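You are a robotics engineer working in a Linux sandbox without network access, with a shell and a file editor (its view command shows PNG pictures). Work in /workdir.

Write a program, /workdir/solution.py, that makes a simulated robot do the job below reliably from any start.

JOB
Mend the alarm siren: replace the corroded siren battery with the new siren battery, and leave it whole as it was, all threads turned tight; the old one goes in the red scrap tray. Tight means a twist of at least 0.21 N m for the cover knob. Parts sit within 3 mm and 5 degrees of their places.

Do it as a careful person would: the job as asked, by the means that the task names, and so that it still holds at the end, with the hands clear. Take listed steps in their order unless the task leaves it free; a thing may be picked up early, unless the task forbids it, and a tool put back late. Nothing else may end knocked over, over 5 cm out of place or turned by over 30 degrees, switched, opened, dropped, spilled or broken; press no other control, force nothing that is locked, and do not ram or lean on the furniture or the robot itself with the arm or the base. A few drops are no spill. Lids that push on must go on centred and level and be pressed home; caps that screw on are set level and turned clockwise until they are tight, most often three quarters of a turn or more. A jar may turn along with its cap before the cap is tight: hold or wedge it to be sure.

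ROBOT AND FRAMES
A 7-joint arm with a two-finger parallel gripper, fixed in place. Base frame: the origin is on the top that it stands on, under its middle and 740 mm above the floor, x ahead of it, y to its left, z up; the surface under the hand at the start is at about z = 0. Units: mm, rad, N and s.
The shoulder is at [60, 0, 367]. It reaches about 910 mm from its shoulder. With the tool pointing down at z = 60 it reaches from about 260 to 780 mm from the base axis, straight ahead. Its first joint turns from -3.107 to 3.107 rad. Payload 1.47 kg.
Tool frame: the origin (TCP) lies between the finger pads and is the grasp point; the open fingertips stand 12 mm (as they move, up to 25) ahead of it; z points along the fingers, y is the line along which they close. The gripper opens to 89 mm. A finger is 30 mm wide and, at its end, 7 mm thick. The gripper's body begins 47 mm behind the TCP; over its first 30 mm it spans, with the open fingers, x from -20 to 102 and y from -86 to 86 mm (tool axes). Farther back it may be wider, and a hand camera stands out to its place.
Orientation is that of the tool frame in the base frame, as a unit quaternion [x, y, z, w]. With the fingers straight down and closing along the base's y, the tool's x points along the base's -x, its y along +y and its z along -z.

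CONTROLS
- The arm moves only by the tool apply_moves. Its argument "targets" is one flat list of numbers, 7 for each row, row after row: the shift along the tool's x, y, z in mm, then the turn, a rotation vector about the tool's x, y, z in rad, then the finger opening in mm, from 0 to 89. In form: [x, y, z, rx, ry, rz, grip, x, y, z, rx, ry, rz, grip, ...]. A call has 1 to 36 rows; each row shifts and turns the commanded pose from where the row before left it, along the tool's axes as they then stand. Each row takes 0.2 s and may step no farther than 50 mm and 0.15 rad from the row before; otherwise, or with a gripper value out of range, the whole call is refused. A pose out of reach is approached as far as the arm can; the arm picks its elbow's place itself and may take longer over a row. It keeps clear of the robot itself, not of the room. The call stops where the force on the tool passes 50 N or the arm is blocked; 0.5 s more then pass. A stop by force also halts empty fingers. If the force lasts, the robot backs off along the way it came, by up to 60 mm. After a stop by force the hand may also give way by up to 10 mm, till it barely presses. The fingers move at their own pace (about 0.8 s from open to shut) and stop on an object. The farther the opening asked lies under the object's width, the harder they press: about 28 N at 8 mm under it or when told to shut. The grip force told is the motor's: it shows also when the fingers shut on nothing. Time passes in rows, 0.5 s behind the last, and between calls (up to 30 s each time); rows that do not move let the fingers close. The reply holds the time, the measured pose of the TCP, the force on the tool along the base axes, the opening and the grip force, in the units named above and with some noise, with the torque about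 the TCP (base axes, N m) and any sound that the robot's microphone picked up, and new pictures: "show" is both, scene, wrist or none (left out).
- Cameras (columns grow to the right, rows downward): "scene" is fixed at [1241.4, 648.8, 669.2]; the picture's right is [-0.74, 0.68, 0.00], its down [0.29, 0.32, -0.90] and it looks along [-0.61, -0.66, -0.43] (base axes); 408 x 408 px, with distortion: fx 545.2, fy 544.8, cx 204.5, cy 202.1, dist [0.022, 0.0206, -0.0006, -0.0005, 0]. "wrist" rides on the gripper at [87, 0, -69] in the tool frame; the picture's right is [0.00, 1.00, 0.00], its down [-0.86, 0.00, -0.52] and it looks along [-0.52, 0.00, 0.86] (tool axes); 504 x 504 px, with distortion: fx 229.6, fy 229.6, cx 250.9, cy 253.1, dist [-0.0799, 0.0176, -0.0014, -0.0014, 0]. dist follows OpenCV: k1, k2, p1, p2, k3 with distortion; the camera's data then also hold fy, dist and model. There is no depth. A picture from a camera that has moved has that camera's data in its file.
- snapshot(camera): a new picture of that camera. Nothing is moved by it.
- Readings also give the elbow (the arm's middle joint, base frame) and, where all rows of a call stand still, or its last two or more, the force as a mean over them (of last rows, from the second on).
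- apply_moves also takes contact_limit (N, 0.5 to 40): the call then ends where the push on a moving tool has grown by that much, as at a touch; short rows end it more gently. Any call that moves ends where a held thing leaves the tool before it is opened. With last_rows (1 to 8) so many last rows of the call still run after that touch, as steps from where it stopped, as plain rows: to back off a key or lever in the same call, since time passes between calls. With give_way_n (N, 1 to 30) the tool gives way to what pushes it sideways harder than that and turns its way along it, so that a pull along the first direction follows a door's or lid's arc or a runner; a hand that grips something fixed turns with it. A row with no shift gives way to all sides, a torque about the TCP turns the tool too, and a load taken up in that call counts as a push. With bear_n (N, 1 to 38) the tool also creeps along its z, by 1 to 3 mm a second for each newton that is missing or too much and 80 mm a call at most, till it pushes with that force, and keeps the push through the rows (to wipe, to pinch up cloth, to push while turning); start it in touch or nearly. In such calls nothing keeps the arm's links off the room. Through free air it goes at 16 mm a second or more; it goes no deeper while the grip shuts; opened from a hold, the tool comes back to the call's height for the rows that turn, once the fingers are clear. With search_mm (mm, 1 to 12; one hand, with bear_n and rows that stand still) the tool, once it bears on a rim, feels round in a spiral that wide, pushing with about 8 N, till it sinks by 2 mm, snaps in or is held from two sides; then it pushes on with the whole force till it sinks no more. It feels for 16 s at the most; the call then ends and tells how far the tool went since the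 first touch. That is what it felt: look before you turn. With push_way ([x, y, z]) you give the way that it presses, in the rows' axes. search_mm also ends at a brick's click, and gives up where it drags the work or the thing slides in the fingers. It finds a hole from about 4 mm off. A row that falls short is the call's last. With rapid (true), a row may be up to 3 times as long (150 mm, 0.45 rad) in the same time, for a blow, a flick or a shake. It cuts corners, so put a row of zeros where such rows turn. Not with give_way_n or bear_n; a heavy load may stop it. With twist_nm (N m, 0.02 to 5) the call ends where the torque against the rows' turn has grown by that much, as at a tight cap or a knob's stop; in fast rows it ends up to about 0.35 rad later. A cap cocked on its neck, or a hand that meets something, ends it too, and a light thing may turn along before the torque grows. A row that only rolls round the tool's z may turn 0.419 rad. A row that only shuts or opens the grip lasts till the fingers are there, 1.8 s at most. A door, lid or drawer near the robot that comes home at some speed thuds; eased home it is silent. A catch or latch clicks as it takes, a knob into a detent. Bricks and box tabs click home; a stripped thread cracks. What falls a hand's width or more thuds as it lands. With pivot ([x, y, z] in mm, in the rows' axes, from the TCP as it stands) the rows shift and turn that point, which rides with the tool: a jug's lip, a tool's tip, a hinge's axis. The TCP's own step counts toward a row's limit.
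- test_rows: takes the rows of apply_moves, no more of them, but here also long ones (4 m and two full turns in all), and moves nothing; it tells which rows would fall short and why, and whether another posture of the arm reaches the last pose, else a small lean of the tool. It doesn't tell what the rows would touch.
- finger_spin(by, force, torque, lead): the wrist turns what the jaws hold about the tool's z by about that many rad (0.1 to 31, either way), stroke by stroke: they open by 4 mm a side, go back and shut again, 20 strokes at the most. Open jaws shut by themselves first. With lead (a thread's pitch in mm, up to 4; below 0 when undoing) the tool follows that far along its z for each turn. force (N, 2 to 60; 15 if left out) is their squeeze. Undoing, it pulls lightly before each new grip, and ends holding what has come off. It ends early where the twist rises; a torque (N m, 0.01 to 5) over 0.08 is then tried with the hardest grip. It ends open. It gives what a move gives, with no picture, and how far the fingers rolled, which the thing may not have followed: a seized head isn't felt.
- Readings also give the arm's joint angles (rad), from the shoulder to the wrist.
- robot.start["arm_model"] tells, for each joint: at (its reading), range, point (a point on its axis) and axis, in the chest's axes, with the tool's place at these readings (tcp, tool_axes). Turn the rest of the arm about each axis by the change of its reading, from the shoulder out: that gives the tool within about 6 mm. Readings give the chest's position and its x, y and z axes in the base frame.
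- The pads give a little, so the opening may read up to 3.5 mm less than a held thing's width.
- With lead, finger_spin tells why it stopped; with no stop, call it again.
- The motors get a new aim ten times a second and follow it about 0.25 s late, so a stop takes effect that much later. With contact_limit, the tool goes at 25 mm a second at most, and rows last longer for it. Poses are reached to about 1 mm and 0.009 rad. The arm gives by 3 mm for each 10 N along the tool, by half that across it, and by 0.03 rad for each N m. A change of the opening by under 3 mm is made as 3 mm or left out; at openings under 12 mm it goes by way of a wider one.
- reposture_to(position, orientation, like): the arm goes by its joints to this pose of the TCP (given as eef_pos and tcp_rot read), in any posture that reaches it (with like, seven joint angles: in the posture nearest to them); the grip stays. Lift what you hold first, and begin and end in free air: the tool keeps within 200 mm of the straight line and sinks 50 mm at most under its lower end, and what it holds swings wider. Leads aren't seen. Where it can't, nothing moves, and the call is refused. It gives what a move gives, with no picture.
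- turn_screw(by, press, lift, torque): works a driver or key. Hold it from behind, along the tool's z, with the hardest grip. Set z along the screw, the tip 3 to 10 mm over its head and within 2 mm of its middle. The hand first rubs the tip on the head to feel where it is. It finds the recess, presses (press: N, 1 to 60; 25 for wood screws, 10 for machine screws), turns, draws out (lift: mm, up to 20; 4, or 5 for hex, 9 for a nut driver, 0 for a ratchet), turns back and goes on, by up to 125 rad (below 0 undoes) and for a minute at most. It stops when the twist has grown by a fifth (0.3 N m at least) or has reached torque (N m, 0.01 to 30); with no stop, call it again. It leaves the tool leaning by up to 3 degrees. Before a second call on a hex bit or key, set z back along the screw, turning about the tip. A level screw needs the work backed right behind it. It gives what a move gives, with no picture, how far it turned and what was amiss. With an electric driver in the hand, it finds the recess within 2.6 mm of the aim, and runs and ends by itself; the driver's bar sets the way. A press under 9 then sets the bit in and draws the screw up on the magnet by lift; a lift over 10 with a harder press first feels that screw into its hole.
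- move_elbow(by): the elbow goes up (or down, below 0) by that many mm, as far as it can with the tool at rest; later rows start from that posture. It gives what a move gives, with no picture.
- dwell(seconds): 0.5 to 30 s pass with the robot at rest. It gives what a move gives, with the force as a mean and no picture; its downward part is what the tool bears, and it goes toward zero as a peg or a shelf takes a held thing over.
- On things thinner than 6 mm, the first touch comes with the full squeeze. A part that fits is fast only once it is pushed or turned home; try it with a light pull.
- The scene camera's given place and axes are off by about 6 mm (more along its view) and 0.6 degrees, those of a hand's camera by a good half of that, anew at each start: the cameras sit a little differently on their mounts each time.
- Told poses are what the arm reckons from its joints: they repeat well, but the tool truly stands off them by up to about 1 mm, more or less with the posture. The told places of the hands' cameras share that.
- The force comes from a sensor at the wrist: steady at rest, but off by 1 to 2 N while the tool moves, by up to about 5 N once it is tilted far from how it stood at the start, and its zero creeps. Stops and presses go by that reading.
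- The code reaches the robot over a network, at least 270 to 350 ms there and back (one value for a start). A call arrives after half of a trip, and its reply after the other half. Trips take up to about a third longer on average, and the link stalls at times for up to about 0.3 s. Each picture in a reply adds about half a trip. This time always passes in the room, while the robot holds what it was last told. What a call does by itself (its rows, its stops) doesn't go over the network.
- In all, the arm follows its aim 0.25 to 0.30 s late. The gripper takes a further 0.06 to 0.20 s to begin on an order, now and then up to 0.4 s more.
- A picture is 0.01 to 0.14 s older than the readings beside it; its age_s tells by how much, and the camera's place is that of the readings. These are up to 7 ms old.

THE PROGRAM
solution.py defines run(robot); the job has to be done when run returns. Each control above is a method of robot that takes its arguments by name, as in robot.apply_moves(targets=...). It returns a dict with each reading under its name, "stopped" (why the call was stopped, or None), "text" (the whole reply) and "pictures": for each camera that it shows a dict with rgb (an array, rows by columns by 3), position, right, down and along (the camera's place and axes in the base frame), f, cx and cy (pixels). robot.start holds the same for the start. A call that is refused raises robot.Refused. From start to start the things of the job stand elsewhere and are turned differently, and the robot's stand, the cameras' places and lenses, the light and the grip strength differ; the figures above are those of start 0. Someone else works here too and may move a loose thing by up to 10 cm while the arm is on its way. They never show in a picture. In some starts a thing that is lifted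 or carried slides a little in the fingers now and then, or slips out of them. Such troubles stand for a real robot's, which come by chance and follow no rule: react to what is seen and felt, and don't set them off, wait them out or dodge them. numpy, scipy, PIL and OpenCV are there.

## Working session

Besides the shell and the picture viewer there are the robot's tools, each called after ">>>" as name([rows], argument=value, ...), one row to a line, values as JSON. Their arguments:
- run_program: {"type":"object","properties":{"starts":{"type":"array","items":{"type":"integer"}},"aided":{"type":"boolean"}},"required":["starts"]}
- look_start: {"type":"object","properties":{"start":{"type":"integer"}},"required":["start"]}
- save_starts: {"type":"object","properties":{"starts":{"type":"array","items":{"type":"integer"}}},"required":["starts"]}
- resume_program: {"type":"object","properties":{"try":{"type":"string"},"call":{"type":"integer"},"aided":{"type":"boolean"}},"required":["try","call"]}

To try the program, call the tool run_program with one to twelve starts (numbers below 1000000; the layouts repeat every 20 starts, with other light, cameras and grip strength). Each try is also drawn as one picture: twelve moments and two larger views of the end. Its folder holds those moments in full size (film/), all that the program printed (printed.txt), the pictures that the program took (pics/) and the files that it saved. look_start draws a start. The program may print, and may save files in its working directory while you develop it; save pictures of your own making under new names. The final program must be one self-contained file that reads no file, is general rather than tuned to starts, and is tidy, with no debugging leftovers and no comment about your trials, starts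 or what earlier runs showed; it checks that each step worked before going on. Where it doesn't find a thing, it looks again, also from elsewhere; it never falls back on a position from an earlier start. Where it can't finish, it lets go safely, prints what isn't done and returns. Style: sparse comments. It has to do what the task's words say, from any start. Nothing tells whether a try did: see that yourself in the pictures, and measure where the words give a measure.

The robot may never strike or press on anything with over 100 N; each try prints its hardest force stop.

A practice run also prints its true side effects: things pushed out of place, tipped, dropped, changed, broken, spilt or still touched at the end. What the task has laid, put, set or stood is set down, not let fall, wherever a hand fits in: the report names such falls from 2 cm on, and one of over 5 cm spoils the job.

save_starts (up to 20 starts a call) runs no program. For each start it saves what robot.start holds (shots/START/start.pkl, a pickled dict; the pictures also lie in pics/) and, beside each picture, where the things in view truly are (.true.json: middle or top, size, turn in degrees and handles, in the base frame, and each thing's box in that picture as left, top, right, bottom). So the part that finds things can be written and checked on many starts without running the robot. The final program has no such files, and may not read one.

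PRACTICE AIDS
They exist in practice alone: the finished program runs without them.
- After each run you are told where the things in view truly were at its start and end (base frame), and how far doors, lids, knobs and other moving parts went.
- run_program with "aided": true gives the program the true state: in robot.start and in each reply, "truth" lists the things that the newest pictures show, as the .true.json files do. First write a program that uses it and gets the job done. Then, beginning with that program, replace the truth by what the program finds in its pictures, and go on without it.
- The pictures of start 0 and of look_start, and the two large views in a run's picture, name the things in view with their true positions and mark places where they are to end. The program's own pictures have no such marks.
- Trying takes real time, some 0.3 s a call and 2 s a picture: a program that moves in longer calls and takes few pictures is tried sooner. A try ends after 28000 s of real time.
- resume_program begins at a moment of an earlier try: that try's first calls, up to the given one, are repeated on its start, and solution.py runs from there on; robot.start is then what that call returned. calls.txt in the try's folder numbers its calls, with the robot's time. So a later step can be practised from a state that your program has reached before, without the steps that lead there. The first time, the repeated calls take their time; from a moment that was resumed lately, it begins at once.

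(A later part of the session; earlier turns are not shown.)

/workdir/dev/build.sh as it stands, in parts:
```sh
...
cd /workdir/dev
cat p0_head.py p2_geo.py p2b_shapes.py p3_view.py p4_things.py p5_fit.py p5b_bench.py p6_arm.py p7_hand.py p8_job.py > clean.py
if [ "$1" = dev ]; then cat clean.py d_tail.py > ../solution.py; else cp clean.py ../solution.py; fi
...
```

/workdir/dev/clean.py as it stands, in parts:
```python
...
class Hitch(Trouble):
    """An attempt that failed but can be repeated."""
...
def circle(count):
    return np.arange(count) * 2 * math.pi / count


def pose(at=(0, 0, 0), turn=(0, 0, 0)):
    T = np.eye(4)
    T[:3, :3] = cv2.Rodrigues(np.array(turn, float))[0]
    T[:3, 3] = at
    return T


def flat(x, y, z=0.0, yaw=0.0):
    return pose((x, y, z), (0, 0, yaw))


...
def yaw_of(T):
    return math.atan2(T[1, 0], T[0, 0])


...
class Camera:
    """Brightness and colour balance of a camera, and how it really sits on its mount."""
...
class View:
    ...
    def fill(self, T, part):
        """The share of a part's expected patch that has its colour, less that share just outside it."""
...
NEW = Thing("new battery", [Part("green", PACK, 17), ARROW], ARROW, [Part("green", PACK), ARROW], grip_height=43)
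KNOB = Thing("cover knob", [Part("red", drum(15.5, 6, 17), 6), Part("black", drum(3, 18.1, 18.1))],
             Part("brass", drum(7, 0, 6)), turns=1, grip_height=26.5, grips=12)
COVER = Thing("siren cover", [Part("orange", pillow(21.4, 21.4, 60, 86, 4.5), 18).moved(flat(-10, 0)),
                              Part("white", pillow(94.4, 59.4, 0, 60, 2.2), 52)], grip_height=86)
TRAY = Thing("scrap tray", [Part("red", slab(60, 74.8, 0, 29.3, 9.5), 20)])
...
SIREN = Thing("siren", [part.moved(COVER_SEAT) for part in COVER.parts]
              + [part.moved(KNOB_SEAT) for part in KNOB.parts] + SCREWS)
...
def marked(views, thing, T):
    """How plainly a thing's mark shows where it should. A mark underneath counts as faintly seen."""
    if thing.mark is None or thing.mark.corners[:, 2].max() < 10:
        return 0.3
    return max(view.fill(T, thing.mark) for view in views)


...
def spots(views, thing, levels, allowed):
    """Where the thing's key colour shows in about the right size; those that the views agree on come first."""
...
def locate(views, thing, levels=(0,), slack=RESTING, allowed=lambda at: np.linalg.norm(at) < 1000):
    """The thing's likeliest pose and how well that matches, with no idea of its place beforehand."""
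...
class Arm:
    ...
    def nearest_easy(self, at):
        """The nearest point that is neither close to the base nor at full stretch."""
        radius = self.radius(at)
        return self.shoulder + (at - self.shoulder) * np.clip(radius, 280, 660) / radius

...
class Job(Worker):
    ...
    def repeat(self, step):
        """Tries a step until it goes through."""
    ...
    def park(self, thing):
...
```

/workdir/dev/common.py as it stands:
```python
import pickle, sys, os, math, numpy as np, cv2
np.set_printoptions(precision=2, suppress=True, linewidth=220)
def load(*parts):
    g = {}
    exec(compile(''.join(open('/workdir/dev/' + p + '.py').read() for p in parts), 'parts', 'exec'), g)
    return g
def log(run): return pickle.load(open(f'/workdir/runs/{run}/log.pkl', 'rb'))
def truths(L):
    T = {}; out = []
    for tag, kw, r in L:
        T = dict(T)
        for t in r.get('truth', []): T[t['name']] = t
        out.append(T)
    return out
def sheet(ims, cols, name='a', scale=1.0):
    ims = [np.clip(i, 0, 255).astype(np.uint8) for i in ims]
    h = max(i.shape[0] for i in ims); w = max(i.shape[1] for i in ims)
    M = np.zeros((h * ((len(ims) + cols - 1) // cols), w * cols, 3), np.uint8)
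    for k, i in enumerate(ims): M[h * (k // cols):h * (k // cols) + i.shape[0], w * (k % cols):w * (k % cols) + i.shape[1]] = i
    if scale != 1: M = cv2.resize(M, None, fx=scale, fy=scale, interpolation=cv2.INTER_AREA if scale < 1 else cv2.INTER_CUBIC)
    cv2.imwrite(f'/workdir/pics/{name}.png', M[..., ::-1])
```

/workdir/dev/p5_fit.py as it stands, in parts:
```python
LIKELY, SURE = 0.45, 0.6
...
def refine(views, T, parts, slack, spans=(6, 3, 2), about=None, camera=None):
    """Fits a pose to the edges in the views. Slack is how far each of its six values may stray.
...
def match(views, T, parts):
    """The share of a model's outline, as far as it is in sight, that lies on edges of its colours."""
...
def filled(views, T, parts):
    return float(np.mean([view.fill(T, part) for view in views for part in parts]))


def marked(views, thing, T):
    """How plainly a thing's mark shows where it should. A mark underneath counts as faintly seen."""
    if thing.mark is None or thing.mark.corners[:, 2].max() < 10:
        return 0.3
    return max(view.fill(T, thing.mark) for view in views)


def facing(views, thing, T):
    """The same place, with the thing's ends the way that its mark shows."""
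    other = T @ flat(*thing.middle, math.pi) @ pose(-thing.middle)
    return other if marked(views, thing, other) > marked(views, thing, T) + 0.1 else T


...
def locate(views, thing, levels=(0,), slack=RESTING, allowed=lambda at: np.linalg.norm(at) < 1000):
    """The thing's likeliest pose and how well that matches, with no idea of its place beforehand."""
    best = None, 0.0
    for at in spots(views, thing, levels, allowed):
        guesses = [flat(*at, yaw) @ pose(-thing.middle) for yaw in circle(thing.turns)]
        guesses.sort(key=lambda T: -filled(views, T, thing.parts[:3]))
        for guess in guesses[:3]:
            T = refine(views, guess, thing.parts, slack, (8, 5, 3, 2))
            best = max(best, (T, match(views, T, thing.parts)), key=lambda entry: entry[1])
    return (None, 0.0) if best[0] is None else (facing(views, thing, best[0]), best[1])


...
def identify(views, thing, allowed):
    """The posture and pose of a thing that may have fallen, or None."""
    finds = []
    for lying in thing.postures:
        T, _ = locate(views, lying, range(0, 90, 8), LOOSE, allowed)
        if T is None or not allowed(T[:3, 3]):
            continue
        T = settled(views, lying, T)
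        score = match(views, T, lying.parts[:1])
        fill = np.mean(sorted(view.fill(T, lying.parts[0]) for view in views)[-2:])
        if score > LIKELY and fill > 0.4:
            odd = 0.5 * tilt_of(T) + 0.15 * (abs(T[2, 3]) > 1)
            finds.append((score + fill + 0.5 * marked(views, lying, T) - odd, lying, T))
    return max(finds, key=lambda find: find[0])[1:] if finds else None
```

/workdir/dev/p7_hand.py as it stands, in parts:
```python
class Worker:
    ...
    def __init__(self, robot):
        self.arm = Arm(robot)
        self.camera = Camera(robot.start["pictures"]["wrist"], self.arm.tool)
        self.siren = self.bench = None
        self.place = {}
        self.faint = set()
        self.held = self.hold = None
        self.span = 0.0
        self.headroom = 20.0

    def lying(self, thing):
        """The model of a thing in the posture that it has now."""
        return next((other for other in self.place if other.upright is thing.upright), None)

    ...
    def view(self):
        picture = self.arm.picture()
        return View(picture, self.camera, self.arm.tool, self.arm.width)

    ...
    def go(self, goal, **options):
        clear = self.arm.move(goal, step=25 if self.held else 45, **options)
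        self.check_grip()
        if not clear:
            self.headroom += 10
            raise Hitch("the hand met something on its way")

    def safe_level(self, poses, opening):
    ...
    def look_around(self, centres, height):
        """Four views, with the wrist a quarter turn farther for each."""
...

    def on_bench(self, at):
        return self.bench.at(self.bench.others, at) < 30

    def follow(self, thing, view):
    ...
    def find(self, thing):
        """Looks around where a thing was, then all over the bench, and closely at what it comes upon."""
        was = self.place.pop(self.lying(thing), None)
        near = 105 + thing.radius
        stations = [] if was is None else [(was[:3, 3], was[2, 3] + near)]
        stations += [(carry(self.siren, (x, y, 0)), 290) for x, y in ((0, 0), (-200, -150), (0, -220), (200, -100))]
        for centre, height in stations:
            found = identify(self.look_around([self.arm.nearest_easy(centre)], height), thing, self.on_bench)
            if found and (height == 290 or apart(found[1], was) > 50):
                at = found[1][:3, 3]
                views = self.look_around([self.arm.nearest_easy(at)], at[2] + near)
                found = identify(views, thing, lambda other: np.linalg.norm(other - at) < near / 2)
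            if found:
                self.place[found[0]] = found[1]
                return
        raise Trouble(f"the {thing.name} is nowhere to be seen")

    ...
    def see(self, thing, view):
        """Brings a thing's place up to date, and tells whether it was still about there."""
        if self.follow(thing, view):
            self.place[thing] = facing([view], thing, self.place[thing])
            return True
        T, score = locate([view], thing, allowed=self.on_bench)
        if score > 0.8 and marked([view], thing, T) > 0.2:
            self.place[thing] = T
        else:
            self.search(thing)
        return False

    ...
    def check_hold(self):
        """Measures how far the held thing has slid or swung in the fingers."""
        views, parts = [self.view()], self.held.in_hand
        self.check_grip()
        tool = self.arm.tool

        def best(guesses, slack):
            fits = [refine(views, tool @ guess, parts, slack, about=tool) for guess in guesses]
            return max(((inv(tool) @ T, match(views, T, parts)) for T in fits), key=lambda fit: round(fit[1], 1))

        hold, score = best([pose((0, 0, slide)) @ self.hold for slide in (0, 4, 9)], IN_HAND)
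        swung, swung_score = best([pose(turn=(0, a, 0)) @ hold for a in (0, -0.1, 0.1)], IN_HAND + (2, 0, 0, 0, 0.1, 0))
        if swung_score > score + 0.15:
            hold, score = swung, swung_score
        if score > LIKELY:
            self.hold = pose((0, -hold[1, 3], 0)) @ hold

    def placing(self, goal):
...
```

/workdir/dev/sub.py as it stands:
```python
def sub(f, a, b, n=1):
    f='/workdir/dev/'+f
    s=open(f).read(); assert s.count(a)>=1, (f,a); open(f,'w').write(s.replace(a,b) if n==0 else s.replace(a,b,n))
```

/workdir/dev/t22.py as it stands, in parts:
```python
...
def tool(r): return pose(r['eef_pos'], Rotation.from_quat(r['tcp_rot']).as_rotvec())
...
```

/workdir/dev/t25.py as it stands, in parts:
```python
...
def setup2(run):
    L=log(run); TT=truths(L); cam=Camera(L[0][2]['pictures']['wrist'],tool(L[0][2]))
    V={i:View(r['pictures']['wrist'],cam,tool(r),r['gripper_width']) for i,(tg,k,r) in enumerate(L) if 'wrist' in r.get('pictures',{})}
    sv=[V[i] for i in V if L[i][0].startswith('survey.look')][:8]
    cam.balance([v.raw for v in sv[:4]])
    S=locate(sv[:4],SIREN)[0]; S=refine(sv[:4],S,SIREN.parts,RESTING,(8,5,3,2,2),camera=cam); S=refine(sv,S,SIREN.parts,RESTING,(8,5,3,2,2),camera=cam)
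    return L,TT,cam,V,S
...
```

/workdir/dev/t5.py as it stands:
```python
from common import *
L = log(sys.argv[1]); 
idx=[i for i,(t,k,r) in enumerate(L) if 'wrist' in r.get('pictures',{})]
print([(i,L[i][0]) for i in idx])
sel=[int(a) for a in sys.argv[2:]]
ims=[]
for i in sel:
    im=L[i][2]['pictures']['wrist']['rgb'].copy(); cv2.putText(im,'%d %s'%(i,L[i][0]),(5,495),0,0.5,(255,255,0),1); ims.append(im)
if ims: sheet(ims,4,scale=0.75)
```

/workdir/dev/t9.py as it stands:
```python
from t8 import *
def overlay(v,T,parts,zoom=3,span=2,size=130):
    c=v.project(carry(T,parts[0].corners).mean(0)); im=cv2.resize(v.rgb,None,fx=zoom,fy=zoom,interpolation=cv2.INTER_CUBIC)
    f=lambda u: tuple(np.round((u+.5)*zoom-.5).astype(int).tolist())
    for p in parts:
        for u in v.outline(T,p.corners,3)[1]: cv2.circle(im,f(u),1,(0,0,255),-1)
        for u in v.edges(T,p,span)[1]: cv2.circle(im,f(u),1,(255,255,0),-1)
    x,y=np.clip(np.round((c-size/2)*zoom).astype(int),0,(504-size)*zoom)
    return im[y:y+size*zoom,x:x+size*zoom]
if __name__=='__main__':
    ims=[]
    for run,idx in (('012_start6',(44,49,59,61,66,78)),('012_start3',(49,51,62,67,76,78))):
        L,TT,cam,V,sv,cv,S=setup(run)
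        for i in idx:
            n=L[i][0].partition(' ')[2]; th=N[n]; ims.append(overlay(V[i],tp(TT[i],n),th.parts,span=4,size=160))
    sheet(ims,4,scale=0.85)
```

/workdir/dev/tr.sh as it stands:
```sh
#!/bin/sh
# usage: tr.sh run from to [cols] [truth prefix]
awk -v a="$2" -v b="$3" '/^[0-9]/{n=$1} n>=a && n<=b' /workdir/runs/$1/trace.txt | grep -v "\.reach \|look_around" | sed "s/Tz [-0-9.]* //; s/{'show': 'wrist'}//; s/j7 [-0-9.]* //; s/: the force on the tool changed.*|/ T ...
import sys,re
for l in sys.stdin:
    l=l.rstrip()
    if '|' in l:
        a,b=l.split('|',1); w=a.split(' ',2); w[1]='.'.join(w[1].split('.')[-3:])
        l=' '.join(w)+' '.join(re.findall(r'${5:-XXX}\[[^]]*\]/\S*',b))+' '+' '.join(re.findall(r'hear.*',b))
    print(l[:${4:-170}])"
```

View /workdir/pics/a.png

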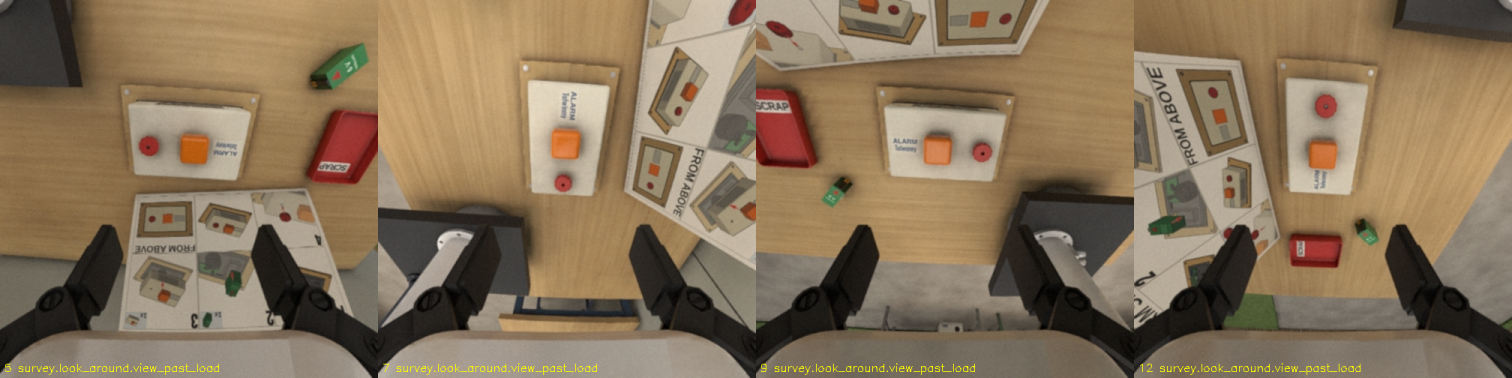

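```bash
cd /workdir/dev; cat t22.py | head -30; cat > t27.py <<'E'
from t25 import *
import glob
for run in sys.argv[1:]:
    L,TT,cam,V,S=setup2(run)
    sv=[V[i] for i in V if L[i][0].startswith('survey.look')][:8]
    views=sv[:4]
    for thing in (NEW,TRAY):
        out=[]
        for at in spots(views,thing,(0,),lambda at: np.linalg.norm(at)<1000):
            T,s=locate(views,thing,allowed=lambda o: np.linalg.norm(o-at)<1)
            if T is None: continue
            out.append('(%.0f %.0f) m%.2f f%s mk%.2f'%(*T[:2,3],s,np.array([v.fill(T,thing.parts[0]) for v in views]),marked(views,thing,T)))
        print(run,thing.name,*out,sep='\n    ')
E
python3 t27.py 026_start115 026_start108 026_start111 026_start112 026_start113 026_start114
```

```text
from common import *
globals().update(load('clean'))
def tool(r): return pose(r['eef_pos'], Rotation.from_quat(r['tcp_rot']).as_rotvec())
def crop(L,TT,i,name,size=70,zoom=4):
    r=L[i][2]; cam=Camera(L[0][2]['pictures']['wrist'],tool(L[0][2]))
    v=View(r['pictures']['wrist'],cam,tool(r),r['gripper_width'])
    c=v.project(np.array(TT[i][name]['centre'],float)); x,y=np.clip(np.round(c-size/2).astype(int),0,504-size)
    im=cv2.resize(v.rgb[y:y+size,x:x+size],None,fx=zoom,fy=zoom,interpolation=cv2.INTER_CUBIC); im=np.clip(im,0,255).astype(np.uint8)
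    cv2.putText(im,str(i),(3,14),0,0.5,(255,255,0),1); return im
if __name__=='__main__':
    ims=[]
    L=log('016_start7'); TT=truths(L); print(TT[40]['cover knob'])
    for i in (34,36,38,40): ims.append(crop(L,TT,i,'cover knob'))
    for i in (50,52,54,56): ims.append(crop(L,TT,i,'new siren battery'))
    L=log('016_start11'); TT=truths(L)
    for i in (127,129,131,133): ims.append(crop(L,TT,i,'corroded siren battery',140,2))
    L=log('016_start8'); TT=truths(L)
    idx=[i for i,(t,k,r) in enumerate(L) if t.startswith('check_all') and 'wrist' in r.get('pictures',{})][:8]; print(idx)
    for i in idx[4:]: ims.append(crop(L,TT,i,'corroded siren battery',140,2))
    sheet(ims,4)
026_start115
    new battery
    (543 -75) m0.67 f[0.9  0.   0.73 0.73] mk0.61
    (492 -722) m0.48 f[0.79 0.   0.   0.  ] mk0.00
    (559 -629) m0.66 f[0.   0.   0.   0.74] mk0.58
026_start115
    scrap tray
    (640 -211) m1.00 f[0.89 0.   0.82 0.85] mk0.30
026_start108
    new battery
    (624 -282) m0.87 f[0.95 0.93 0.85 0.86] mk0.89
    (555 -763) m0.36 f[0.   0.   0.   0.24] mk0.00
026_start108
    scrap tray
    (790 -309) m1.00 f[0.95 0.84 0.   0.93] mk0.30
026_start111
    new battery
    (573 -327) m0.86 f[0.85 0.83 0.2  0.93] mk0.83
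    (216 -898) m0.67 f[0.   0.   0.   0.91] mk0.00
    (170 -770) m0.29 f[0.   0.   0.32 0.05] mk0.00
026_start111
    scrap tray
    (690 -310) m1.00 f[0.91 0.9  0.   0.91] mk0.30
026_start112
    new battery
    (534 -34) m0.89 f[0.87 0.99 0.98 0.88] mk0.89
    (216 -657) m0.55 f[0.   0.75 0.   0.  ] mk0.06
    (311 -714) m0.25 f[0.82 0.   0.   0.  ] mk0.33
026_start112
    scrap tray
    (740 -211) m0.98 f[0.94 0.   0.81 0.95] mk0.30
    (724 -211) m0.19 f[0.62 0.   0.74 0.69] mk0.30
026_start113
    new battery
    (448 -134) m0.85 f[0.92 0.8  0.77 0.91] mk0.81
    (33 -775) m0.22 f[0.   0.   0.86 0.23] mk0.00
    (90 -859) m0.58 f[0.   0.   0.   0.82] mk0.00
026_start113
    scrap tray
    (639 -310) m1.00 f[0.9  0.94 0.   0.92] mk0.30
026_start114
    new battery
    (500 -355) m0.88 f[0.98 0.77 0.85 0.87] mk0.75
    (241 -868) m0.38 f[0.   0.   0.   0.26] mk0.11
    (171 -824) m0.30 f[0.   0.   0.   0.28] mk0.00
026_start114
    scrap tray
    (640 -310) m1.00 f[0.94 0.93 0.   0.92] mk0.30
```

>>> save_starts(starts=[2000,2001,2002,2003,2004,2005,2006,2007,2008,2009,2010,2011,2012,2013,2014,2015,2016,2017,2018,2019])

```text
shots/2000: start.pkl, pics/000_scene.true.json, pics/000_wrist.true.json
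shots/2001: start.pkl, pics/000_scene.true.json, pics/000_wrist.true.json
shots/2002: start.pkl, pics/000_scene.true.json, pics/000_wrist.true.json
shots/2003: start.pkl, pics/000_scene.true.json, pics/000_wrist.true.json
shots/2004: start.pkl, pics/000_scene.true.json, pics/000_wrist.true.json
shots/2005: start.pkl, pics/000_scene.true.json, pics/000_wrist.true.json
shots/2006: start.pkl, pics/000_scene.true.json, pics/000_wrist.true.json
shots/2007: start.pkl, pics/000_scene.true.json, pics/000_wrist.true.json
shots/2008: start.pkl, pics/000_scene.true.json, pics/000_wrist.true.json
shots/2009: start.pkl, pics/000_scene.true.json, pics/000_wrist.true.json
shots/2010: start.pkl, pics/000_scene.true.json, pics/000_wrist.true.json
shots/2011: start.pkl, pics/000_scene.true.json, pics/000_wrist.true.json
shots/2012: start.pkl, pics/000_scene.true.json, pics/000_wrist.true.json
shots/2013: start.pkl, pics/000_scene.true.json, pics/000_wrist.true.json
shots/2014: start.pkl, pics/000_scene.true.json, pics/000_wrist.true.json
shots/2015: start.pkl, pics/000_scene.true.json, pics/000_wrist.true.json
shots/2016: start.pkl, pics/000_scene.true.json, pics/000_wrist.true.json
shots/2017: start.pkl, pics/000_scene.true.json, pics/000_wrist.true.json
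shots/2018: start.pkl, pics/000_scene.true.json, pics/000_wrist.true.json
shots/2019: start.pkl, pics/000_scene.true.json, pics/000_wrist.true.json
```

```bash
cd /workdir; ls shots | tr '\n' ' '; nproc; grep -l "start.pkl" dev/t*.py
```

```text
0 1 10 11 12 13 14 15 16 17 18 19 2 2000 2001 2002 2003 2004 2005 2006 2007 2008 2009 2010 2011 2012 2013 2014 2015 2016 2017 2018 2019 3 4 5 6 7 8 9 2
dev/t6.py
dev/t7.py
```

```bash
cd /workdir/dev; cat > t28.py <<'E'
from t22 import *
import json
def truth(s):
    o={}
    for c in ('scene','wrist'):
        d=json.load(open(f'/workdir/shots/{s}/pics/000_{c}.true.json'))
        for t in (d if isinstance(d,list) else d.get('things',d)): o[t['name']]=t
    return o
for s in sorted(int(x) for x in os.listdir('/workdir/shots')):
    if len(sys.argv)>1 and s<int(sys.argv[1]): continue
    st=pickle.load(open(f'/workdir/shots/{s}/start.pkl','rb')); P=st['pictures']; T0=tool(st)
    cam=Camera(P['wrist'],T0); vs=[View(P['wrist'],cam,T0,st['gripper_width']),View(P['scene'],Camera(P['scene']))]
    tr=truth(s); c=tr.get('siren cover',{}).get('centre')
    out=[]
    for n,v in zip('ws',vs):
        for at in spots([v],SIREN,(0,),lambda at: np.linalg.norm(at)<1000):
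            T,m=locate([v],SIREN,allowed=lambda o: np.linalg.norm(o-at)<1)
            if T is None: continue
            good=c is not None and np.linalg.norm(T[:2,3]-c[:2])<30
            out.append('%s%s%.2f'%(n,'+' if good else '-(%.0f %.0f)'%tuple(T[:2,3]),m))
    print(s,c,*out)
E
python3 t28.py
```

```text
0 [400.0, -210.0, 59.0] w+0.92 s-(392 -239)0.31
1 [450.0, -260.0, 59.0] w+0.88 s-(443 -224)0.45
2 [250.0, -310.0, 59.0] w+1.00 s+0.47
3 [310.0, 350.0, 59.0] w+0.71 s+0.42
4 [250.0, -210.0, 59.0] w+0.92 s+0.57
5 [396.0, 170.0, 59.0] w+0.65 s+0.34
6 [450.0, -310.0, 59.0] w+0.63 s+0.42
7 [450.0, -260.0, 59.0] w+0.76 s+0.38
8 [450.0, -310.0, 59.0] w+0.80 s+0.37
9 [350.0, -310.0, 59.0] s+0.57
10 [537.0, 99.0, 59.0] w+0.84 w-(816 -130)0.11 s+0.44
11 [350.0, -310.0, 59.0] w+0.68 w-(227 -743)0.12 s+0.52
12 [400.0, -210.0, 59.0] w+0.89 w-(190 -491)0.14 s+0.42
13 [300.0, -310.0, 59.0] w+0.91 s-(276 -337)0.47
14 [300.0, -310.0, 59.0] w-(183 -699)0.12 s+0.73
15 [300.0, -210.0, 59.0] s+0.44
16 [400.0, -210.0, 59.0] w+0.65 s+0.49
17 [350.0, -260.0, 59.0] w+0.85 s-(328 -286)0.43
18 [350.0, -310.0, 59.0] w+0.85 s+0.47
19 [350.0, -310.0, 59.0] w+0.90 s+0.40
2000 [400.0, -210.0, 59.0] w+0.66 w-(280 -647)0.16 s+0.36
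2001 [450.0, -260.0, 59.0] w+0.86 s+0.45
2002 [250.0, -310.0, 59.0] w+0.83 s+0.45
2003 [310.0, 350.0, 59.0] w+0.93 s+0.60
2004 [250.0, -210.0, 59.0] w+0.70 s+0.65
2005 [396.0, 170.0, 59.0] w+0.54 s+0.48
2006 [450.0, -310.0, 59.0] s+0.45
2007 [450.0, -260.0, 59.0] w+0.74 s-(418 -275)0.39
2008 [450.0, -310.0, 59.0] w+0.86 s+0.42
2009 [350.0, -310.0, 59.0] w+0.78 s-(342 -339)0.43
2010 [537.0, 99.0, 59.0] w+0.63 s+0.45
2011 [350.0, -310.0, 59.0] w+0.88 s+0.68
2012 [400.0, -210.0, 59.0] w+0.87 s+0.40
2013 [300.0, -310.0, 59.0] w+0.86 w-(469 -328)0.13 s+0.40
2014 [300.0, -310.0, 59.0] w+1.00 s+0.53
2015 [300.0, -210.0, 59.0] w+0.85 w-(322 -537)0.08 s+0.52
2016 [400.0, -210.0, 59.0] w+0.92 s+0.49
2017 [350.0, -260.0, 59.0] w+0.79 w-(287 -651)0.10 s+0.50
2018 [350.0, -310.0, 59.0] s+0.52
2019 [350.0, -310.0, 59.0] w+0.59 s+0.49
```

```bash
cd /workdir/dev; python3 - <<'E'
from sub import sub
sub('p5_fit.py','''def marked(views''','''def agreement(views, T, thing):
    """How well a thing's key colour fills its patch in the two views that show it best."""
    return np.mean(sorted(view.fill(T, thing.parts[0]) for view in views)[-2:])


def marked(views''')
sub('p5_fit.py','''    best = None, 0.0
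    for at in spots(views, thing, levels, allowed):
        guesses = [flat(*at, yaw) @ pose(-thing.middle) for yaw in circle(thing.turns)]
        guesses.sort(key=lambda T: -filled(views, T, thing.parts[:3]))
        for guess in guesses[:3]:
            T = refine(views, guess, thing.parts, slack, (8, 5, 3, 2))
            best = max(best, (T, match(views, T, thing.parts)), key=lambda entry: entry[1])
    return (None, 0.0) if best[0] is None else (facing(views, thing, best[0]), best[1])
''','''    fits = []
    for at in spots(views, thing, levels, allowed):
        guesses = [flat(*at, yaw) @ pose(-thing.middle) for yaw in circle(thing.turns)]
        guesses.sort(key=lambda T: -filled(views, T, thing.parts[:3]))
        fits += [refine(views, guess, thing.parts, slack, (8, 5, 3, 2)) for guess in guesses[:3]]
    if not fits:
        return None, 0.0
    best = max(fits, key=lambda T: match(views, T, thing.parts) + 0.5 * agreement(views, T, thing))
    return facing(views, thing, best), match(views, best, thing.parts)
''')
sub('p5_fit.py','''        score = match(views, T, lying.parts[:1])
        fill = np.mean(sorted(view.fill(T, lying.parts[0]) for view in views)[-2:])
''','''        score, fill = match(views, T, lying.parts[:1]), agreement(views, T, lying)
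''')
sub('p7_hand.py','''    def on_bench(self, at):
        return self.bench.at(self.bench.others, at) < 30
''','''    def on_bench(self, thing):
        """A test that tells places on the table from those where a mere picture of the thing seems to be."""
        return lambda at: self.bench.at(self.bench.others, at) < 1.7 * thing.radius + 4
''')
sub('p7_hand.py','''            found = identify(self.look_around([self.arm.nearest_easy(centre)], height), thing, self.on_bench)''','''            found = identify(self.look_around([self.arm.nearest_easy(centre)], height), thing, self.on_bench(thing))''')
sub('p7_hand.py','allowed=self.on_bench)','allowed=self.on_bench(thing))')
sub('p7_hand.py','''        self.headroom = 20.0
''','''        self.headroom, self.bumps = 20.0, 0
''')
sub('p7_hand.py','''            self.headroom += 10
            raise Hitch("the hand met something on its way")''','''            self.headroom += 10
            self.bumps += "passed its limit" in self.arm.stopped
            raise (Hitch if self.bumps < 3 else Trouble)("the hand met something on its way")''')
sub('p8_job.py','''            if score > LIKELY:
                self.place[thing] = T
''','''            if score > LIKELY and agreement(views, T, thing) > SURE:
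                self.place[thing] = T
''')
E
./build.sh dev; cat build.sh mk.sh; cat d_slip.py e3.py; python3 t28.py 2000 | cut -c1-120 | head -8
cat > t29.py <<'E'
from t25 import *
for run in sys.argv[1:]:
    L,TT,cam,V,S=setup2(run)
    sv=[V[i] for i in V if L[i][0].startswith('survey.look')][:8]
    views=sv[:4]; o=[]
    for thing in (NEW,TRAY):
        T,s=locate(views,thing); o.append('(%.0f %.0f y%.0f) m%.2f a%.2f'%(*T[:2,3],math.degrees(yaw_of(T)),s,agreement(views,T,thing)))
    print(run,*o)
E
python3 t29.py 026_start115 026_start108 026_start111 026_start112 026_start113 026_start114; cat ../runs/026_start115/pics/000_scene.json | head -c 300
```

```text
1243 clean.py
#!/bin/sh
cd /workdir/dev
cat p0_head.py p2_geo.py p2b_shapes.py p3_view.py p4_things.py p5_fit.py p5b_bench.py p6_arm.py p7_hand.py p8_job.py > clean.py
if [ "$1" = dev ]; then cat clean.py d_tail.py > ../solution.py; else cp clean.py ../solution.py; fi
python3 -m py_compile ../solution.py && wc -l clean.py; rm -rf ../__pycache__
#!/bin/sh
# usage: mk.sh experiment.py   (dev build with replay support and an experiment's own tail)
cd /workdir/dev; ./build.sh dev >/dev/null; cat d_replay.py "$1" >> ../solution.py; python3 -m py_compile ../solution.py; rm -rf ../__pycache__

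import random as _rnd
_hover = Worker.hover; _seen = {}
def _slip_hover(self, goals):
    th = self.held; n = _seen[th] = _seen.get(th, 0) + 1
    key = (th.name.split()[-1] if th in (KNOB, COVER) else th.name[:3], self.holder is not None and th in (KNOB, COVER))
    if th is th.upright and SLIPS.get(key):
        f, turn, up = SLIPS[key].pop(0); a = self.arm
        heights = self.bench.heights(self.shapes(), 8)
        goal = raised(self.placing(min(goals, key=lambda T: self.awkward(self.placing(T), self.span, heights))), 50)
        path = a.path(goal, 10); level = max(self.safe_level([a.aim] + path, a.width), goal[2, 3]) + up
        a.to_height(level); a.move(at_height(path[int(f * (len(path) - 1))], level), step=25)
        here = a.aim.copy(); a.move(here @ pose(turn=turn)); a.fingers(min(89, self.span + 25)); a.grip = 0; a.move(raised(here, 30))
        print('SLIP', key, f, turn, a.tool[:3, 3].round(), 'call', len(a.robot.log)); self.check_grip()
    return _hover(self, goals)
Worker.hover = _slip_hover
BUDGET = 520
SLIPS = {('new', False): [(0.3, (0.75, 0, 0), 30)], ('cor', False): [(0.55, (0.75, 0, 0), 30)], ('knob', False): [(0.9, (0, 0.6, 0), 0)], ('cover', True): [(0.65, (0, 0, 0), 0)]}
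2000 [400.0, -210.0, 59.0] w+0.66 w-(280 -647)0.16 s+0.36
2001 [450.0, -260.0, 59.0] w+0.86 s+0.45
2002 [250.0, -310.0, 59.0] w+0.83 s+0.45
2003 [310.0, 350.0, 59.0] w+0.93 s+0.60
2004 [250.0, -210.0, 59.0] w+0.70 s+0.65
2005 [396.0, 170.0, 59.0] w+0.54 s+0.48
2006 [450.0, -310.0, 59.0] s+0.45
2007 [450.0, -260.0, 59.0] w+0.74 s-(418 -275)0.39
026_start115 (543 -75 y-135) m0.67 a0.82 (640 -211 y0) m1.00 a0.87
026_start108 (624 -282 y108) m0.87 a0.94 (790 -309 y0) m1.00 a0.94
026_start111 (573 -327 y-141) m0.86 a0.89 (690 -310 y0) m1.00 a0.91
026_start112 (534 -34 y10) m0.89 a0.99 (740 -211 y0) m0.98 a0.95
026_start113 (448 -134 y-87) m0.85 a0.91 (639 -310 y0) m1.00 a0.93
026_start114 (500 -355 y-20) m0.88 a0.92 (640 -310 y0) m1.00 a0.93
{"position": [914.4, 128.1, 833.7], "right": [-0.4288, 0.9034, 0.0], "down": [0.6751, 0.3205, -0.6645], "along": [-0.6003, -0.2849, -0.7473], "f": 495.9, "cx": 204.5, "cy": 202.1, "fy": 495.6, "dist": [0.022, 0.0206, -0.0006, -0.0005, 0], "model": "radial", "age_s": 0.116}
```

```bash
cd /workdir/dev; cat ../runs/026_start112/printed.txt; grep -n "left the tool" ../runs/*/trace.txt | cut -c1-200 | head -20
```

```text
   FOUND corroded battery posture 2 (572.3 -199.2 0.0 y55.2 t0.0)
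Trying again: the corroded battery has tipped over.
feel_in [ 455.3 -208.6   59.7]
   FOUND cover knob posture 0 (419.3 -64.8 0.0 y14.7 t0.0)
knob height -0.3496844701357844
The siren is mended, and the corroded battery is in the scrap tray.
../runs/012_start1/trace.txt:87:87 carry siren cover t353 [389.7, 58.5, 162.5] yaw0.1 [-0.0, 0.006] F [-0.2, 0.0, -0.2] Tz 0.0 w 0.0 13.2 j7 0.019 {'show': 'wrist'}  stopped in row 4: the held thing l
../runs/016_start10/trace.txt:68:55 park.hover.travel.go t300 [361.8, 213.5, 194.6] yaw45.0 [0.006, 0.007] F [-0.7, -0.1, -0.1] Tz 0.01 w 0.0 j7 -0.663   stopped in row 9: the held thing left the tool
../runs/016_start7/trace.txt:37:31 park.hover.travel.go t253 [236.7, -295.5, 134.6] yaw-53.1 [0.0, -0.0] F [0.5, -0.9, -0.3] Tz 0.0 w 0.0 j7 -0.098   stopped in row 28: the held thing left the tool; t
../runs/019_start7/trace.txt:37:31 park.hover.travel.go t253 [236.7, -295.5, 134.6] yaw-53.1 [0.0, -0.0] F [0.5, -0.9, -0.3] Tz 0.0 w 0.0 j7 -0.098   stopped in row 28: the held thing left the tool; t
../runs/020_start7/trace.txt:37:31 park.hover.travel.go t253 [236.7, -295.5, 134.6] yaw-53.1 [0.0, -0.0] F [0.5, -0.9, -0.3] Tz 0.0 w 0.0 j7 -0.098   stopped in row 28: the held thing left the tool; t
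../runs/022_start1/trace.txt:330:266 stand_up.tip_up._slip_hover.hover.travel.go t810 [248.1, -392.3, 59.7] yaw-67.8 [0.001, 0.004] F [-1.0, -1.2, 0.3] Tz 0.01 w 0.0 j7 -0.061   stopped in row 9: the 
../runs/026_start112/trace.txt:98:77 scrap.hover.travel.go t339 [613.8, -208.5, 108.0] yaw-47.5 [-0.002, 0.001] F [-0.3, -0.3, 0.1] Tz -0.01 w 0.0 j7 0.592   stopped in row 7: the held thing left the 
```

```bash
cd /workdir/dev; cat d_replay.py; cat e4.py; cat e9.py | head -20; ./tr.sh 026_start114 46 75 150 | grep -v follow; sed -n 58,70p ../runs/026_start114/calls.txt | cut -c1-150
```

```text
class Replay:
    """Feeds the program the replies of an earlier try, then hands over to the robot."""
    def __init__(s, robot, run, upto):
        s._r = robot; s.Refused = robot.Refused
        L = _pk.load(open(f'/workdir/runs/{run}/log.pkl', 'rb')); s.start = L[0][2]; s.todo = L[1:upto + 1]; s.last = s.start
    def __getattr__(s, name):
        def call(**kw):
            if not s.todo: return getattr(s._r, name)(**kw)
            if s.todo[0][1]['call'] == name: s.last = s.todo.pop(0)[2]
            return s.last
        return call
PICS = 120
SLIPS = {('new', False): [(0.9, (0.75, 0, 0), 40), (0.9, (0, 1.1, 0), 60), (0.9, (1.2, 0, 0), 130)]}
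def _run(robot):
    job = Job(robot); job.survey()
    def step():
        goal = job.free_spot(NEW, 120, job.shapes(without=NEW))
        job.take(NEW, [goal]); job.set_down(job.hover([goal]))
    job.repeat(step)
def run(robot):
    a = Arm(robot)
    a.say = lambda tag='': None
    a.cR = down(0)
    for dx, dy in ((0,0),(0.8,0),(-0.8,0),(0,0.8),(0,-0.8),(1.5,0),(0,-1.5),(2.5,0),(0,3.5)):
        a.go([338+dx, -210+dy, 122], 0)
        t = a.truth('cover knob'); p0 = a.p.copy()
        a.go([338+dx, -210+dy, 103], step=1, contact_limit=4)
        print((dx,dy), 'from', p0, 'stop', a.p, a.F, end=' ')
        a.go(hold=4, bear_n=5, search_mm=3)
        print('search', a.p, a.F, a.last['text'].split('chest axes')[1].split('\n', 1)[-1][-110:].replace('\n', '|'), end=' ')
        t = a.truth('cover knob'); print(t['centre'], t['tilt'])
        a.go(dz=122-a.cp[2], step=6)
    a.dump()
46 park.set_down t266 [84.4, -339.2, 71.4] yaw60.3 [-0.002, -0.004] F [-0.2, -0.2, -0.2] w 51.6  
47 straddle.travel.go t270 [83.7, -339.9, 142.8] yaw60.3 [-0.002, -0.004] F [-0.1, 0.1, -0.3] w 51.6 {cl12}  
48 straddle.travel.go t273 [300.7, -309.7, 165.2] yaw0.3 [-0.002, -0.0] F [-0.3, 0.0, -0.1] w 63.6  
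49 park.take.straddle t274 [300.2, -309.7, 165.0] yaw0.3 [0.0, 0.0] F [-0.4, 0.0, -0.1] w 63.6  
50 take.straddle.go t276 [300.0, -309.7, 144.5] yaw0.3 [-0.002, -0.0] F [-0.1, -0.2, 0.1] w 63.6 {cl6}  
51 park.take.straddle t277 [300.0, -309.6, 144.5] yaw0.3 [0.0, 0.0] F [-0.1, -0.1, 0.1] w 63.6  
53 park.take.straddle t280 [300.4, -310.2, 102.1] yaw0.0 [0.006, 0.0] F [-0.1, -0.1, -0.2] w 63.6 {cl5}  
54 take.straddle.unmoved t281 [300.4, -310.2, 102.3] yaw-0.1 [0.006, -0.0] F [-0.2, -0.2, -0.3] w 63.6  
55 park.take.fingers t284 [300.4, -310.2, 102.3] yaw-0.1 [0.006, -0.0] F [-0.1, 0.1, 0.2] w 43.9  
56 hover.travel.go t288 [299.9, -310.1, 194.1] yaw-0.1 [0.006, -0.0] F [-0.2, -0.1, -2.5] w 43.9 {cl12}  
57 hover.travel.go t291 [391.0, -75.6, 194.7] yaw0.3 [0.006, 0.006] F [-0.1, -0.2, -2.2] w 43.9  
58 hover.travel.go t294 [391.2, -76.0, 136.4] yaw0.3 [0.006, 0.006] F [0.1, -0.1, -2.3] w 43.9 {cl6}  
59 park.hover.check_hold t295 [391.3, -76.0, 136.6] yaw0.3 [0.006, 0.006] F [0.0, -0.1, -2.3] w 43.9  
 hold siren cover [-0.4 0. 86. ] yaw179.7 [ 0.006 -0. ] m0.96 (391.4 -75.5 50.6 y-179.3 t0.3)
60 set_down.lower.go t298 [392.0, -75.9, 110.2] yaw-0.2 [0.002, -0.004] F [-0.1, -0.1, -2.3] w 43.9 {cl6}  
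62 set_down.lower.check_hold t300 [392.0, -76.0, 108.4] yaw-0.2 [0.002, -0.004] F [-0.2, -0.3, -2.4] w 43.9  
 hold siren cover [-0.4 0. 86. ] yaw179.7 [ 0.006 -0. ] m0.96 (391.8 -76.3 22.4 y-179.9 t0.3)
63 park.set_down.lower t303 [391.5, -75.9, 92.9] yaw-0.1 [0.004, -0.004] F [-0.3, 0.0, -2.4] w 43.9 {cl4} stopped in row 11 TOUCH  
64 set_down.lower.check_hold t304 [392.5, -76.3, 93.0] yaw-0.1 [0.006, -0.004] F [-0.1, 0.0, -2.5] w 43.9  
 hold siren cover [-0.8 0. 92.5] yaw179.7 [ 0.006 -0. ] m0.97 (392.3 -76.7 0.5 y-179.8 t0.2)
 lowered siren cover gap0.2 off0.7
65 set_down.release.fingers t306 [392.0, -76.2, 93.0] yaw-0.1 [0.006, -0.004] F [-0.2, 0.1, -0.1] w 63.6  
66 set_down.release.go t307 [391.1, -76.1, 138.0] yaw-0.1 [0.006, -0.004] F [-0.2, -0.3, -0.2] w 63.6  
67 park.set_down t308 [391.3, -76.2, 138.2] yaw-0.1 [0.006, -0.004] F [-0.1, -0.2, -0.4] w 63.6  
68 inspect_holder.travel.go t312 [355.9, -310.5, 130.0] yaw-90.0 [0.003, 0.006] F [-0.2, 0.0, -0.3] w 51.6  
69 inspect_holder t313 [355.7, -310.4, 130.0] yaw-89.8 [0.003, 0.003] F [-0.2, 0.1, -0.4] w 51.6  
70 straddle.travel.go t314 [355.8, -309.7, 164.8] yaw-89.4 [0.0, -0.003] F [-0.2, -0.3, 0.0] w 51.6  
71 scrap.take.straddle t315 [355.5, -309.9, 164.8] yaw-89.4 [-0.001, -0.004] F [-0.1, -0.2, -0.3] w 51.6  
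72 take.straddle.go t319 [355.3, -310.9, 100.8] yaw-89.8 [-0.001, -0.001] F [-0.1, 0.1, -0.1] w 51.6 {cl6}  
73 scrap.take.straddle t320 [355.3, -310.6, 100.9] yaw-89.8 [-0.001, -0.001] F [0.0, 0.2, -0.1] w 51.6  
75 scrap.take.straddle t323 [355.3, -310.0, 58.6] yaw-89.8 [-0.001, -0.001] F [0.1, 0.1, 0.0] w 51.6 {cl5}  
58 294.3 s apply_moves
59 295.4 s apply_moves
60 297.6 s apply_moves
61 298.7 s apply_moves
62 299.7 s apply_moves
63 303.1 s apply_moves
64 304.2 s apply_moves
65 306.1 s apply_moves
66 307.4 s apply_moves
67 308.4 s apply_moves
68 311.9 s apply_moves
69 312.9 s apply_moves
70 314.2 s apply_moves
```

```bash
cd /workdir/dev; cat > e10.py <<'E'
PICS = 100
SLIPS = {('cover', False): [(0.12, (0, 0, 0), 0), (0.3, (0, 0, 0), 0), (0.25, (0, 0, 0), 0)]}
def _run(robot):
    job = Job(robot)
    for s in (job.survey, job.unscrew, lambda: job.park(KNOB), lambda: job.park(COVER), job.inspect_holder):
        job.repeat(s)
    print('done')
E
cat d_slip.py e10.py > e10x.py; ./mk.sh e10x.py
```

```text
(no output)
```

>>> run_program(starts=[115,3], aided=true)

```text
start 115: the program ran to its end; ended at 414 s after 108 calls; force stops 0; side effects: none; picture: runs/028_start115/film.png
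truly, at the start (base frame, mm): new siren battery middle [541.0, -76.0, 22.0], turned 137.0 degrees; siren cover middle [300.0, -210.0, 59.0], turned 180.0 degrees; cover knob middle [238.0, -210.0, 85.0], turned 180.0 degrees; scrap top [640.0, -210.0, 4.0], turned 180.0 degrees; red scrap tray middle [640.0, -210.0, 15.0], turned 180.0 degrees
truly, at the end (base frame, mm): new siren battery middle [541.0, -76.0, 22.0], turned 137.0 degrees; siren cover middle [434.0, 91.0, 43.0], turned 151.0 degrees; cover knob middle [500.0, -177.0, 9.0], turned -37.0 degrees; corroded siren battery middle [355.0, -213.0, 38.0], turned 180.0 degrees; scrap top [640.0, -210.0, 4.0], turned 180.0 degrees; leaflet middle [399.0, -433.0, 133.0], turned -174.0 degrees
SLIP ('cover', False) 0.12 (0, 0, 0) [ 316. -173.  224.] call 58
Traceback (most recent call last):
  File "solution.py", line 1297, in run
    try: _run(r)
         ~~~~^^^
  File "solution.py", line 1333, in _run
    job.repeat(s)
    ~~~~~~~~~~^^^
  File "solution.py", line 1043, in repeat
    return step()
  File "solution.py", line 1332, in <lambda>
    for s in (job.survey, job.unscrew, lambda: job.park(KNOB), lambda: job.park(COVER), job.inspect_holder):
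                                                                       ~~~~~~~~^^^^^^^
  File "solution.py", line 1101, in park
    self.set_down(self.hover(goals))
                  ~~~~~~~~~~^^^^^^^
  File "solution.py", line 1325, in _slip_hover
    print('SLIP', key, f, turn, a.tool[:3, 3].round(), 'call', len(a.robot.log)); self.check_grip()
                                                                                  ~~~~~~~~~~~~~~~^^
  File "solution.py", line 905, in check_grip
    self.search(thing)
    ~~~~~~~~~~~^^^^^^^
  File "solution.py", line 811, in search
    self.find(thing.upright)
    ~~~~~~~~~^^^^^^^^^^^^^^^
  File "solution.py", line 1276, in inner
    r = f(self, *a, **k); after(self, r, *a, **k); return r
  File "solution.py", line 806, in find
    raise Trouble(f"the {thing.name} is nowhere to be seen")
<run_path>.Trouble: the siren cover is nowhere to be seen

start 3: the program ran to its end; ended at 473 s after 141 calls; force stops 0; side effects: none; picture: runs/028_start3/film.png
truly, at the start (base frame, mm): new siren battery middle [186.0, 508.0, 22.0], turned 137.0 degrees; siren cover middle [310.0, 350.0, 59.0], turned -90.0 degrees; cover knob middle [310.0, 288.0, 85.0], turned -90.0 degrees; scrap top [257.0, 648.0, 4.0], turned 60.0 degrees; red scrap tray middle [257.0, 648.0, 15.0], turned 60.0 degrees
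truly, at the end (base frame, mm): new siren battery middle [182.0, 514.0, 22.0], turned 135.0 degrees; siren cover middle [36.0, 424.0, 43.0], turned -90.0 degrees; cover knob middle [178.0, 345.0, 15.0], turned -109.0 degrees; corroded siren battery middle [312.0, 404.0, 38.0], turned -90.0 degrees; scrap top [257.0, 648.0, 4.0], turned 60.0 degrees; red scrap tray middle [257.0, 648.0, 15.0], turned 60.0 degrees; leaflet middle [557.0, 263.0, 133.0], turned -95.0 degrees
SLIP ('cover', False) 0.12 (0, 0, 0) [273. 359. 224.] call 57
   FOUND siren cover posture 0 (225.5 377.7 32.3 y-125.1 t25.6) ([208.0, 387.0, 71.0], -125.0, 26)
Trying again: the siren cover slipped out of the fingers.
SLIP ('cover', False) 0.3 (0, 0, 0) [146. 403. 195.] call 88
   FOUND siren cover posture 0 (149.6 402.8 22.4 y-105.6 t13.7) ([147.0, 393.0, 64.0], -105.0, 14)
Trying again: the siren cover slipped out of the fingers.
SLIP ('cover', False) 0.25 (0, 0, 0) [117. 393. 171.] call 112
   FOUND siren cover posture 0 (100.7 389.3 0.0 y-106.6 t0.0) ([100.0, 389.0, 43.0], -107.0, 0)
Trying again: the siren cover slipped out of the fingers.
done
```

```bash
cd /workdir/dev; ./tr.sh 028_start115 50 108 190 sir | head -40; grep -o "sir\[[^]]*\]/\S*" ../runs/028_start115/trace.txt | uniq | head; python3 t5.py 028_start115 | tr ',' '\n' | grep -A0 "(\([6-9][0-9]\|10[0-9]\)$" | tr '\n' ' '
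```

```text
50 park.take.straddle t297 [300.7, -209.0, 101.8] yaw0.2 [0.004, -0.004] F [0.0, -0.9, 0.7] w 63.6 {cl5}  
51 take.straddle.unmoved t298 [300.7, -209.1, 101.7] yaw0.2 [0.002, -0.002] F [0.4, -0.5, 0.6] w 63.6 sir[300, -210, 59]/180/0 
 follow siren cover True m0.91 f0.83 (300.5 -209.6 16.0 y-179.8 t0.0)
52 park.take.fingers t300 [300.8, -209.1, 101.7] yaw0.2 [0.004, -0.002] F [0.9, -0.4, 1.6] w 44.0  
53 park._slip_hover t302 [300.9, -208.1, 194.1] yaw0.2 [0.002, -0.002] F [0.2, -0.6, -1.6] w 44.0  
54 park._slip_hover t303 [315.8, -173.3, 193.9] yaw0.2 [0.002, -0.004] F [0.3, -0.8, -1.7] w 44.0  
55 park._slip_hover t304 [315.6, -173.7, 193.5] yaw0.2 [0.002, -0.004] F [0.3, -0.6, -1.5] w 44.0  
56 park._slip_hover.fingers t306 [315.7, -173.7, 193.5] yaw0.2 [0.002, -0.004] F [0.2, -0.4, 0.4] w 67.5  
57 park._slip_hover t307 [316.2, -173.3, 223.7] yaw0.2 [0.002, -0.002] F [0.7, -0.6, 0.3] w 0.0  
58 park._slip_hover.check_grip t308 [316.1, -173.3, 223.6] yaw0.2 [0.002, -0.002] F [0.5, -0.5, 0.4] w 0.0  
sir[300, -210, 59]/180/0
sir[434, 91, 43]/151/180
 (60 --  (63 --  (65 --  (68 --  (70 --  (72 --  (74 --  (76 --  (78 --  (80 --  (82 --  (84 --  (87 --  (90 --  (93 --  (96 --  (99 --  (102 --  (105 --  (108 
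```

View /workdir/runs/028_start115/film.png

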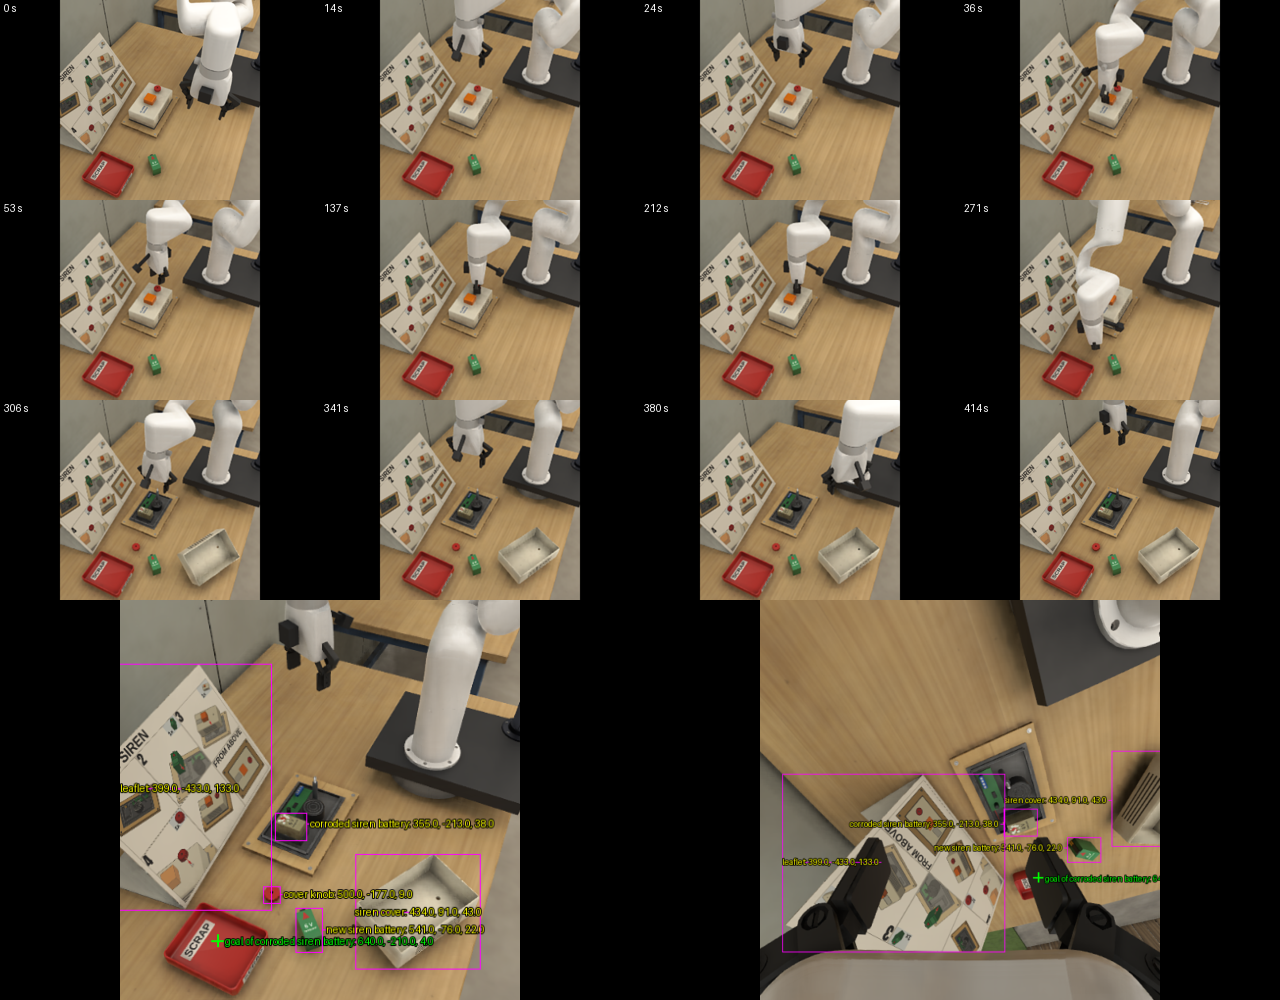

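```bash
cd /workdir/dev; ./build.sh dev
```

```text
1243 clean.py
```

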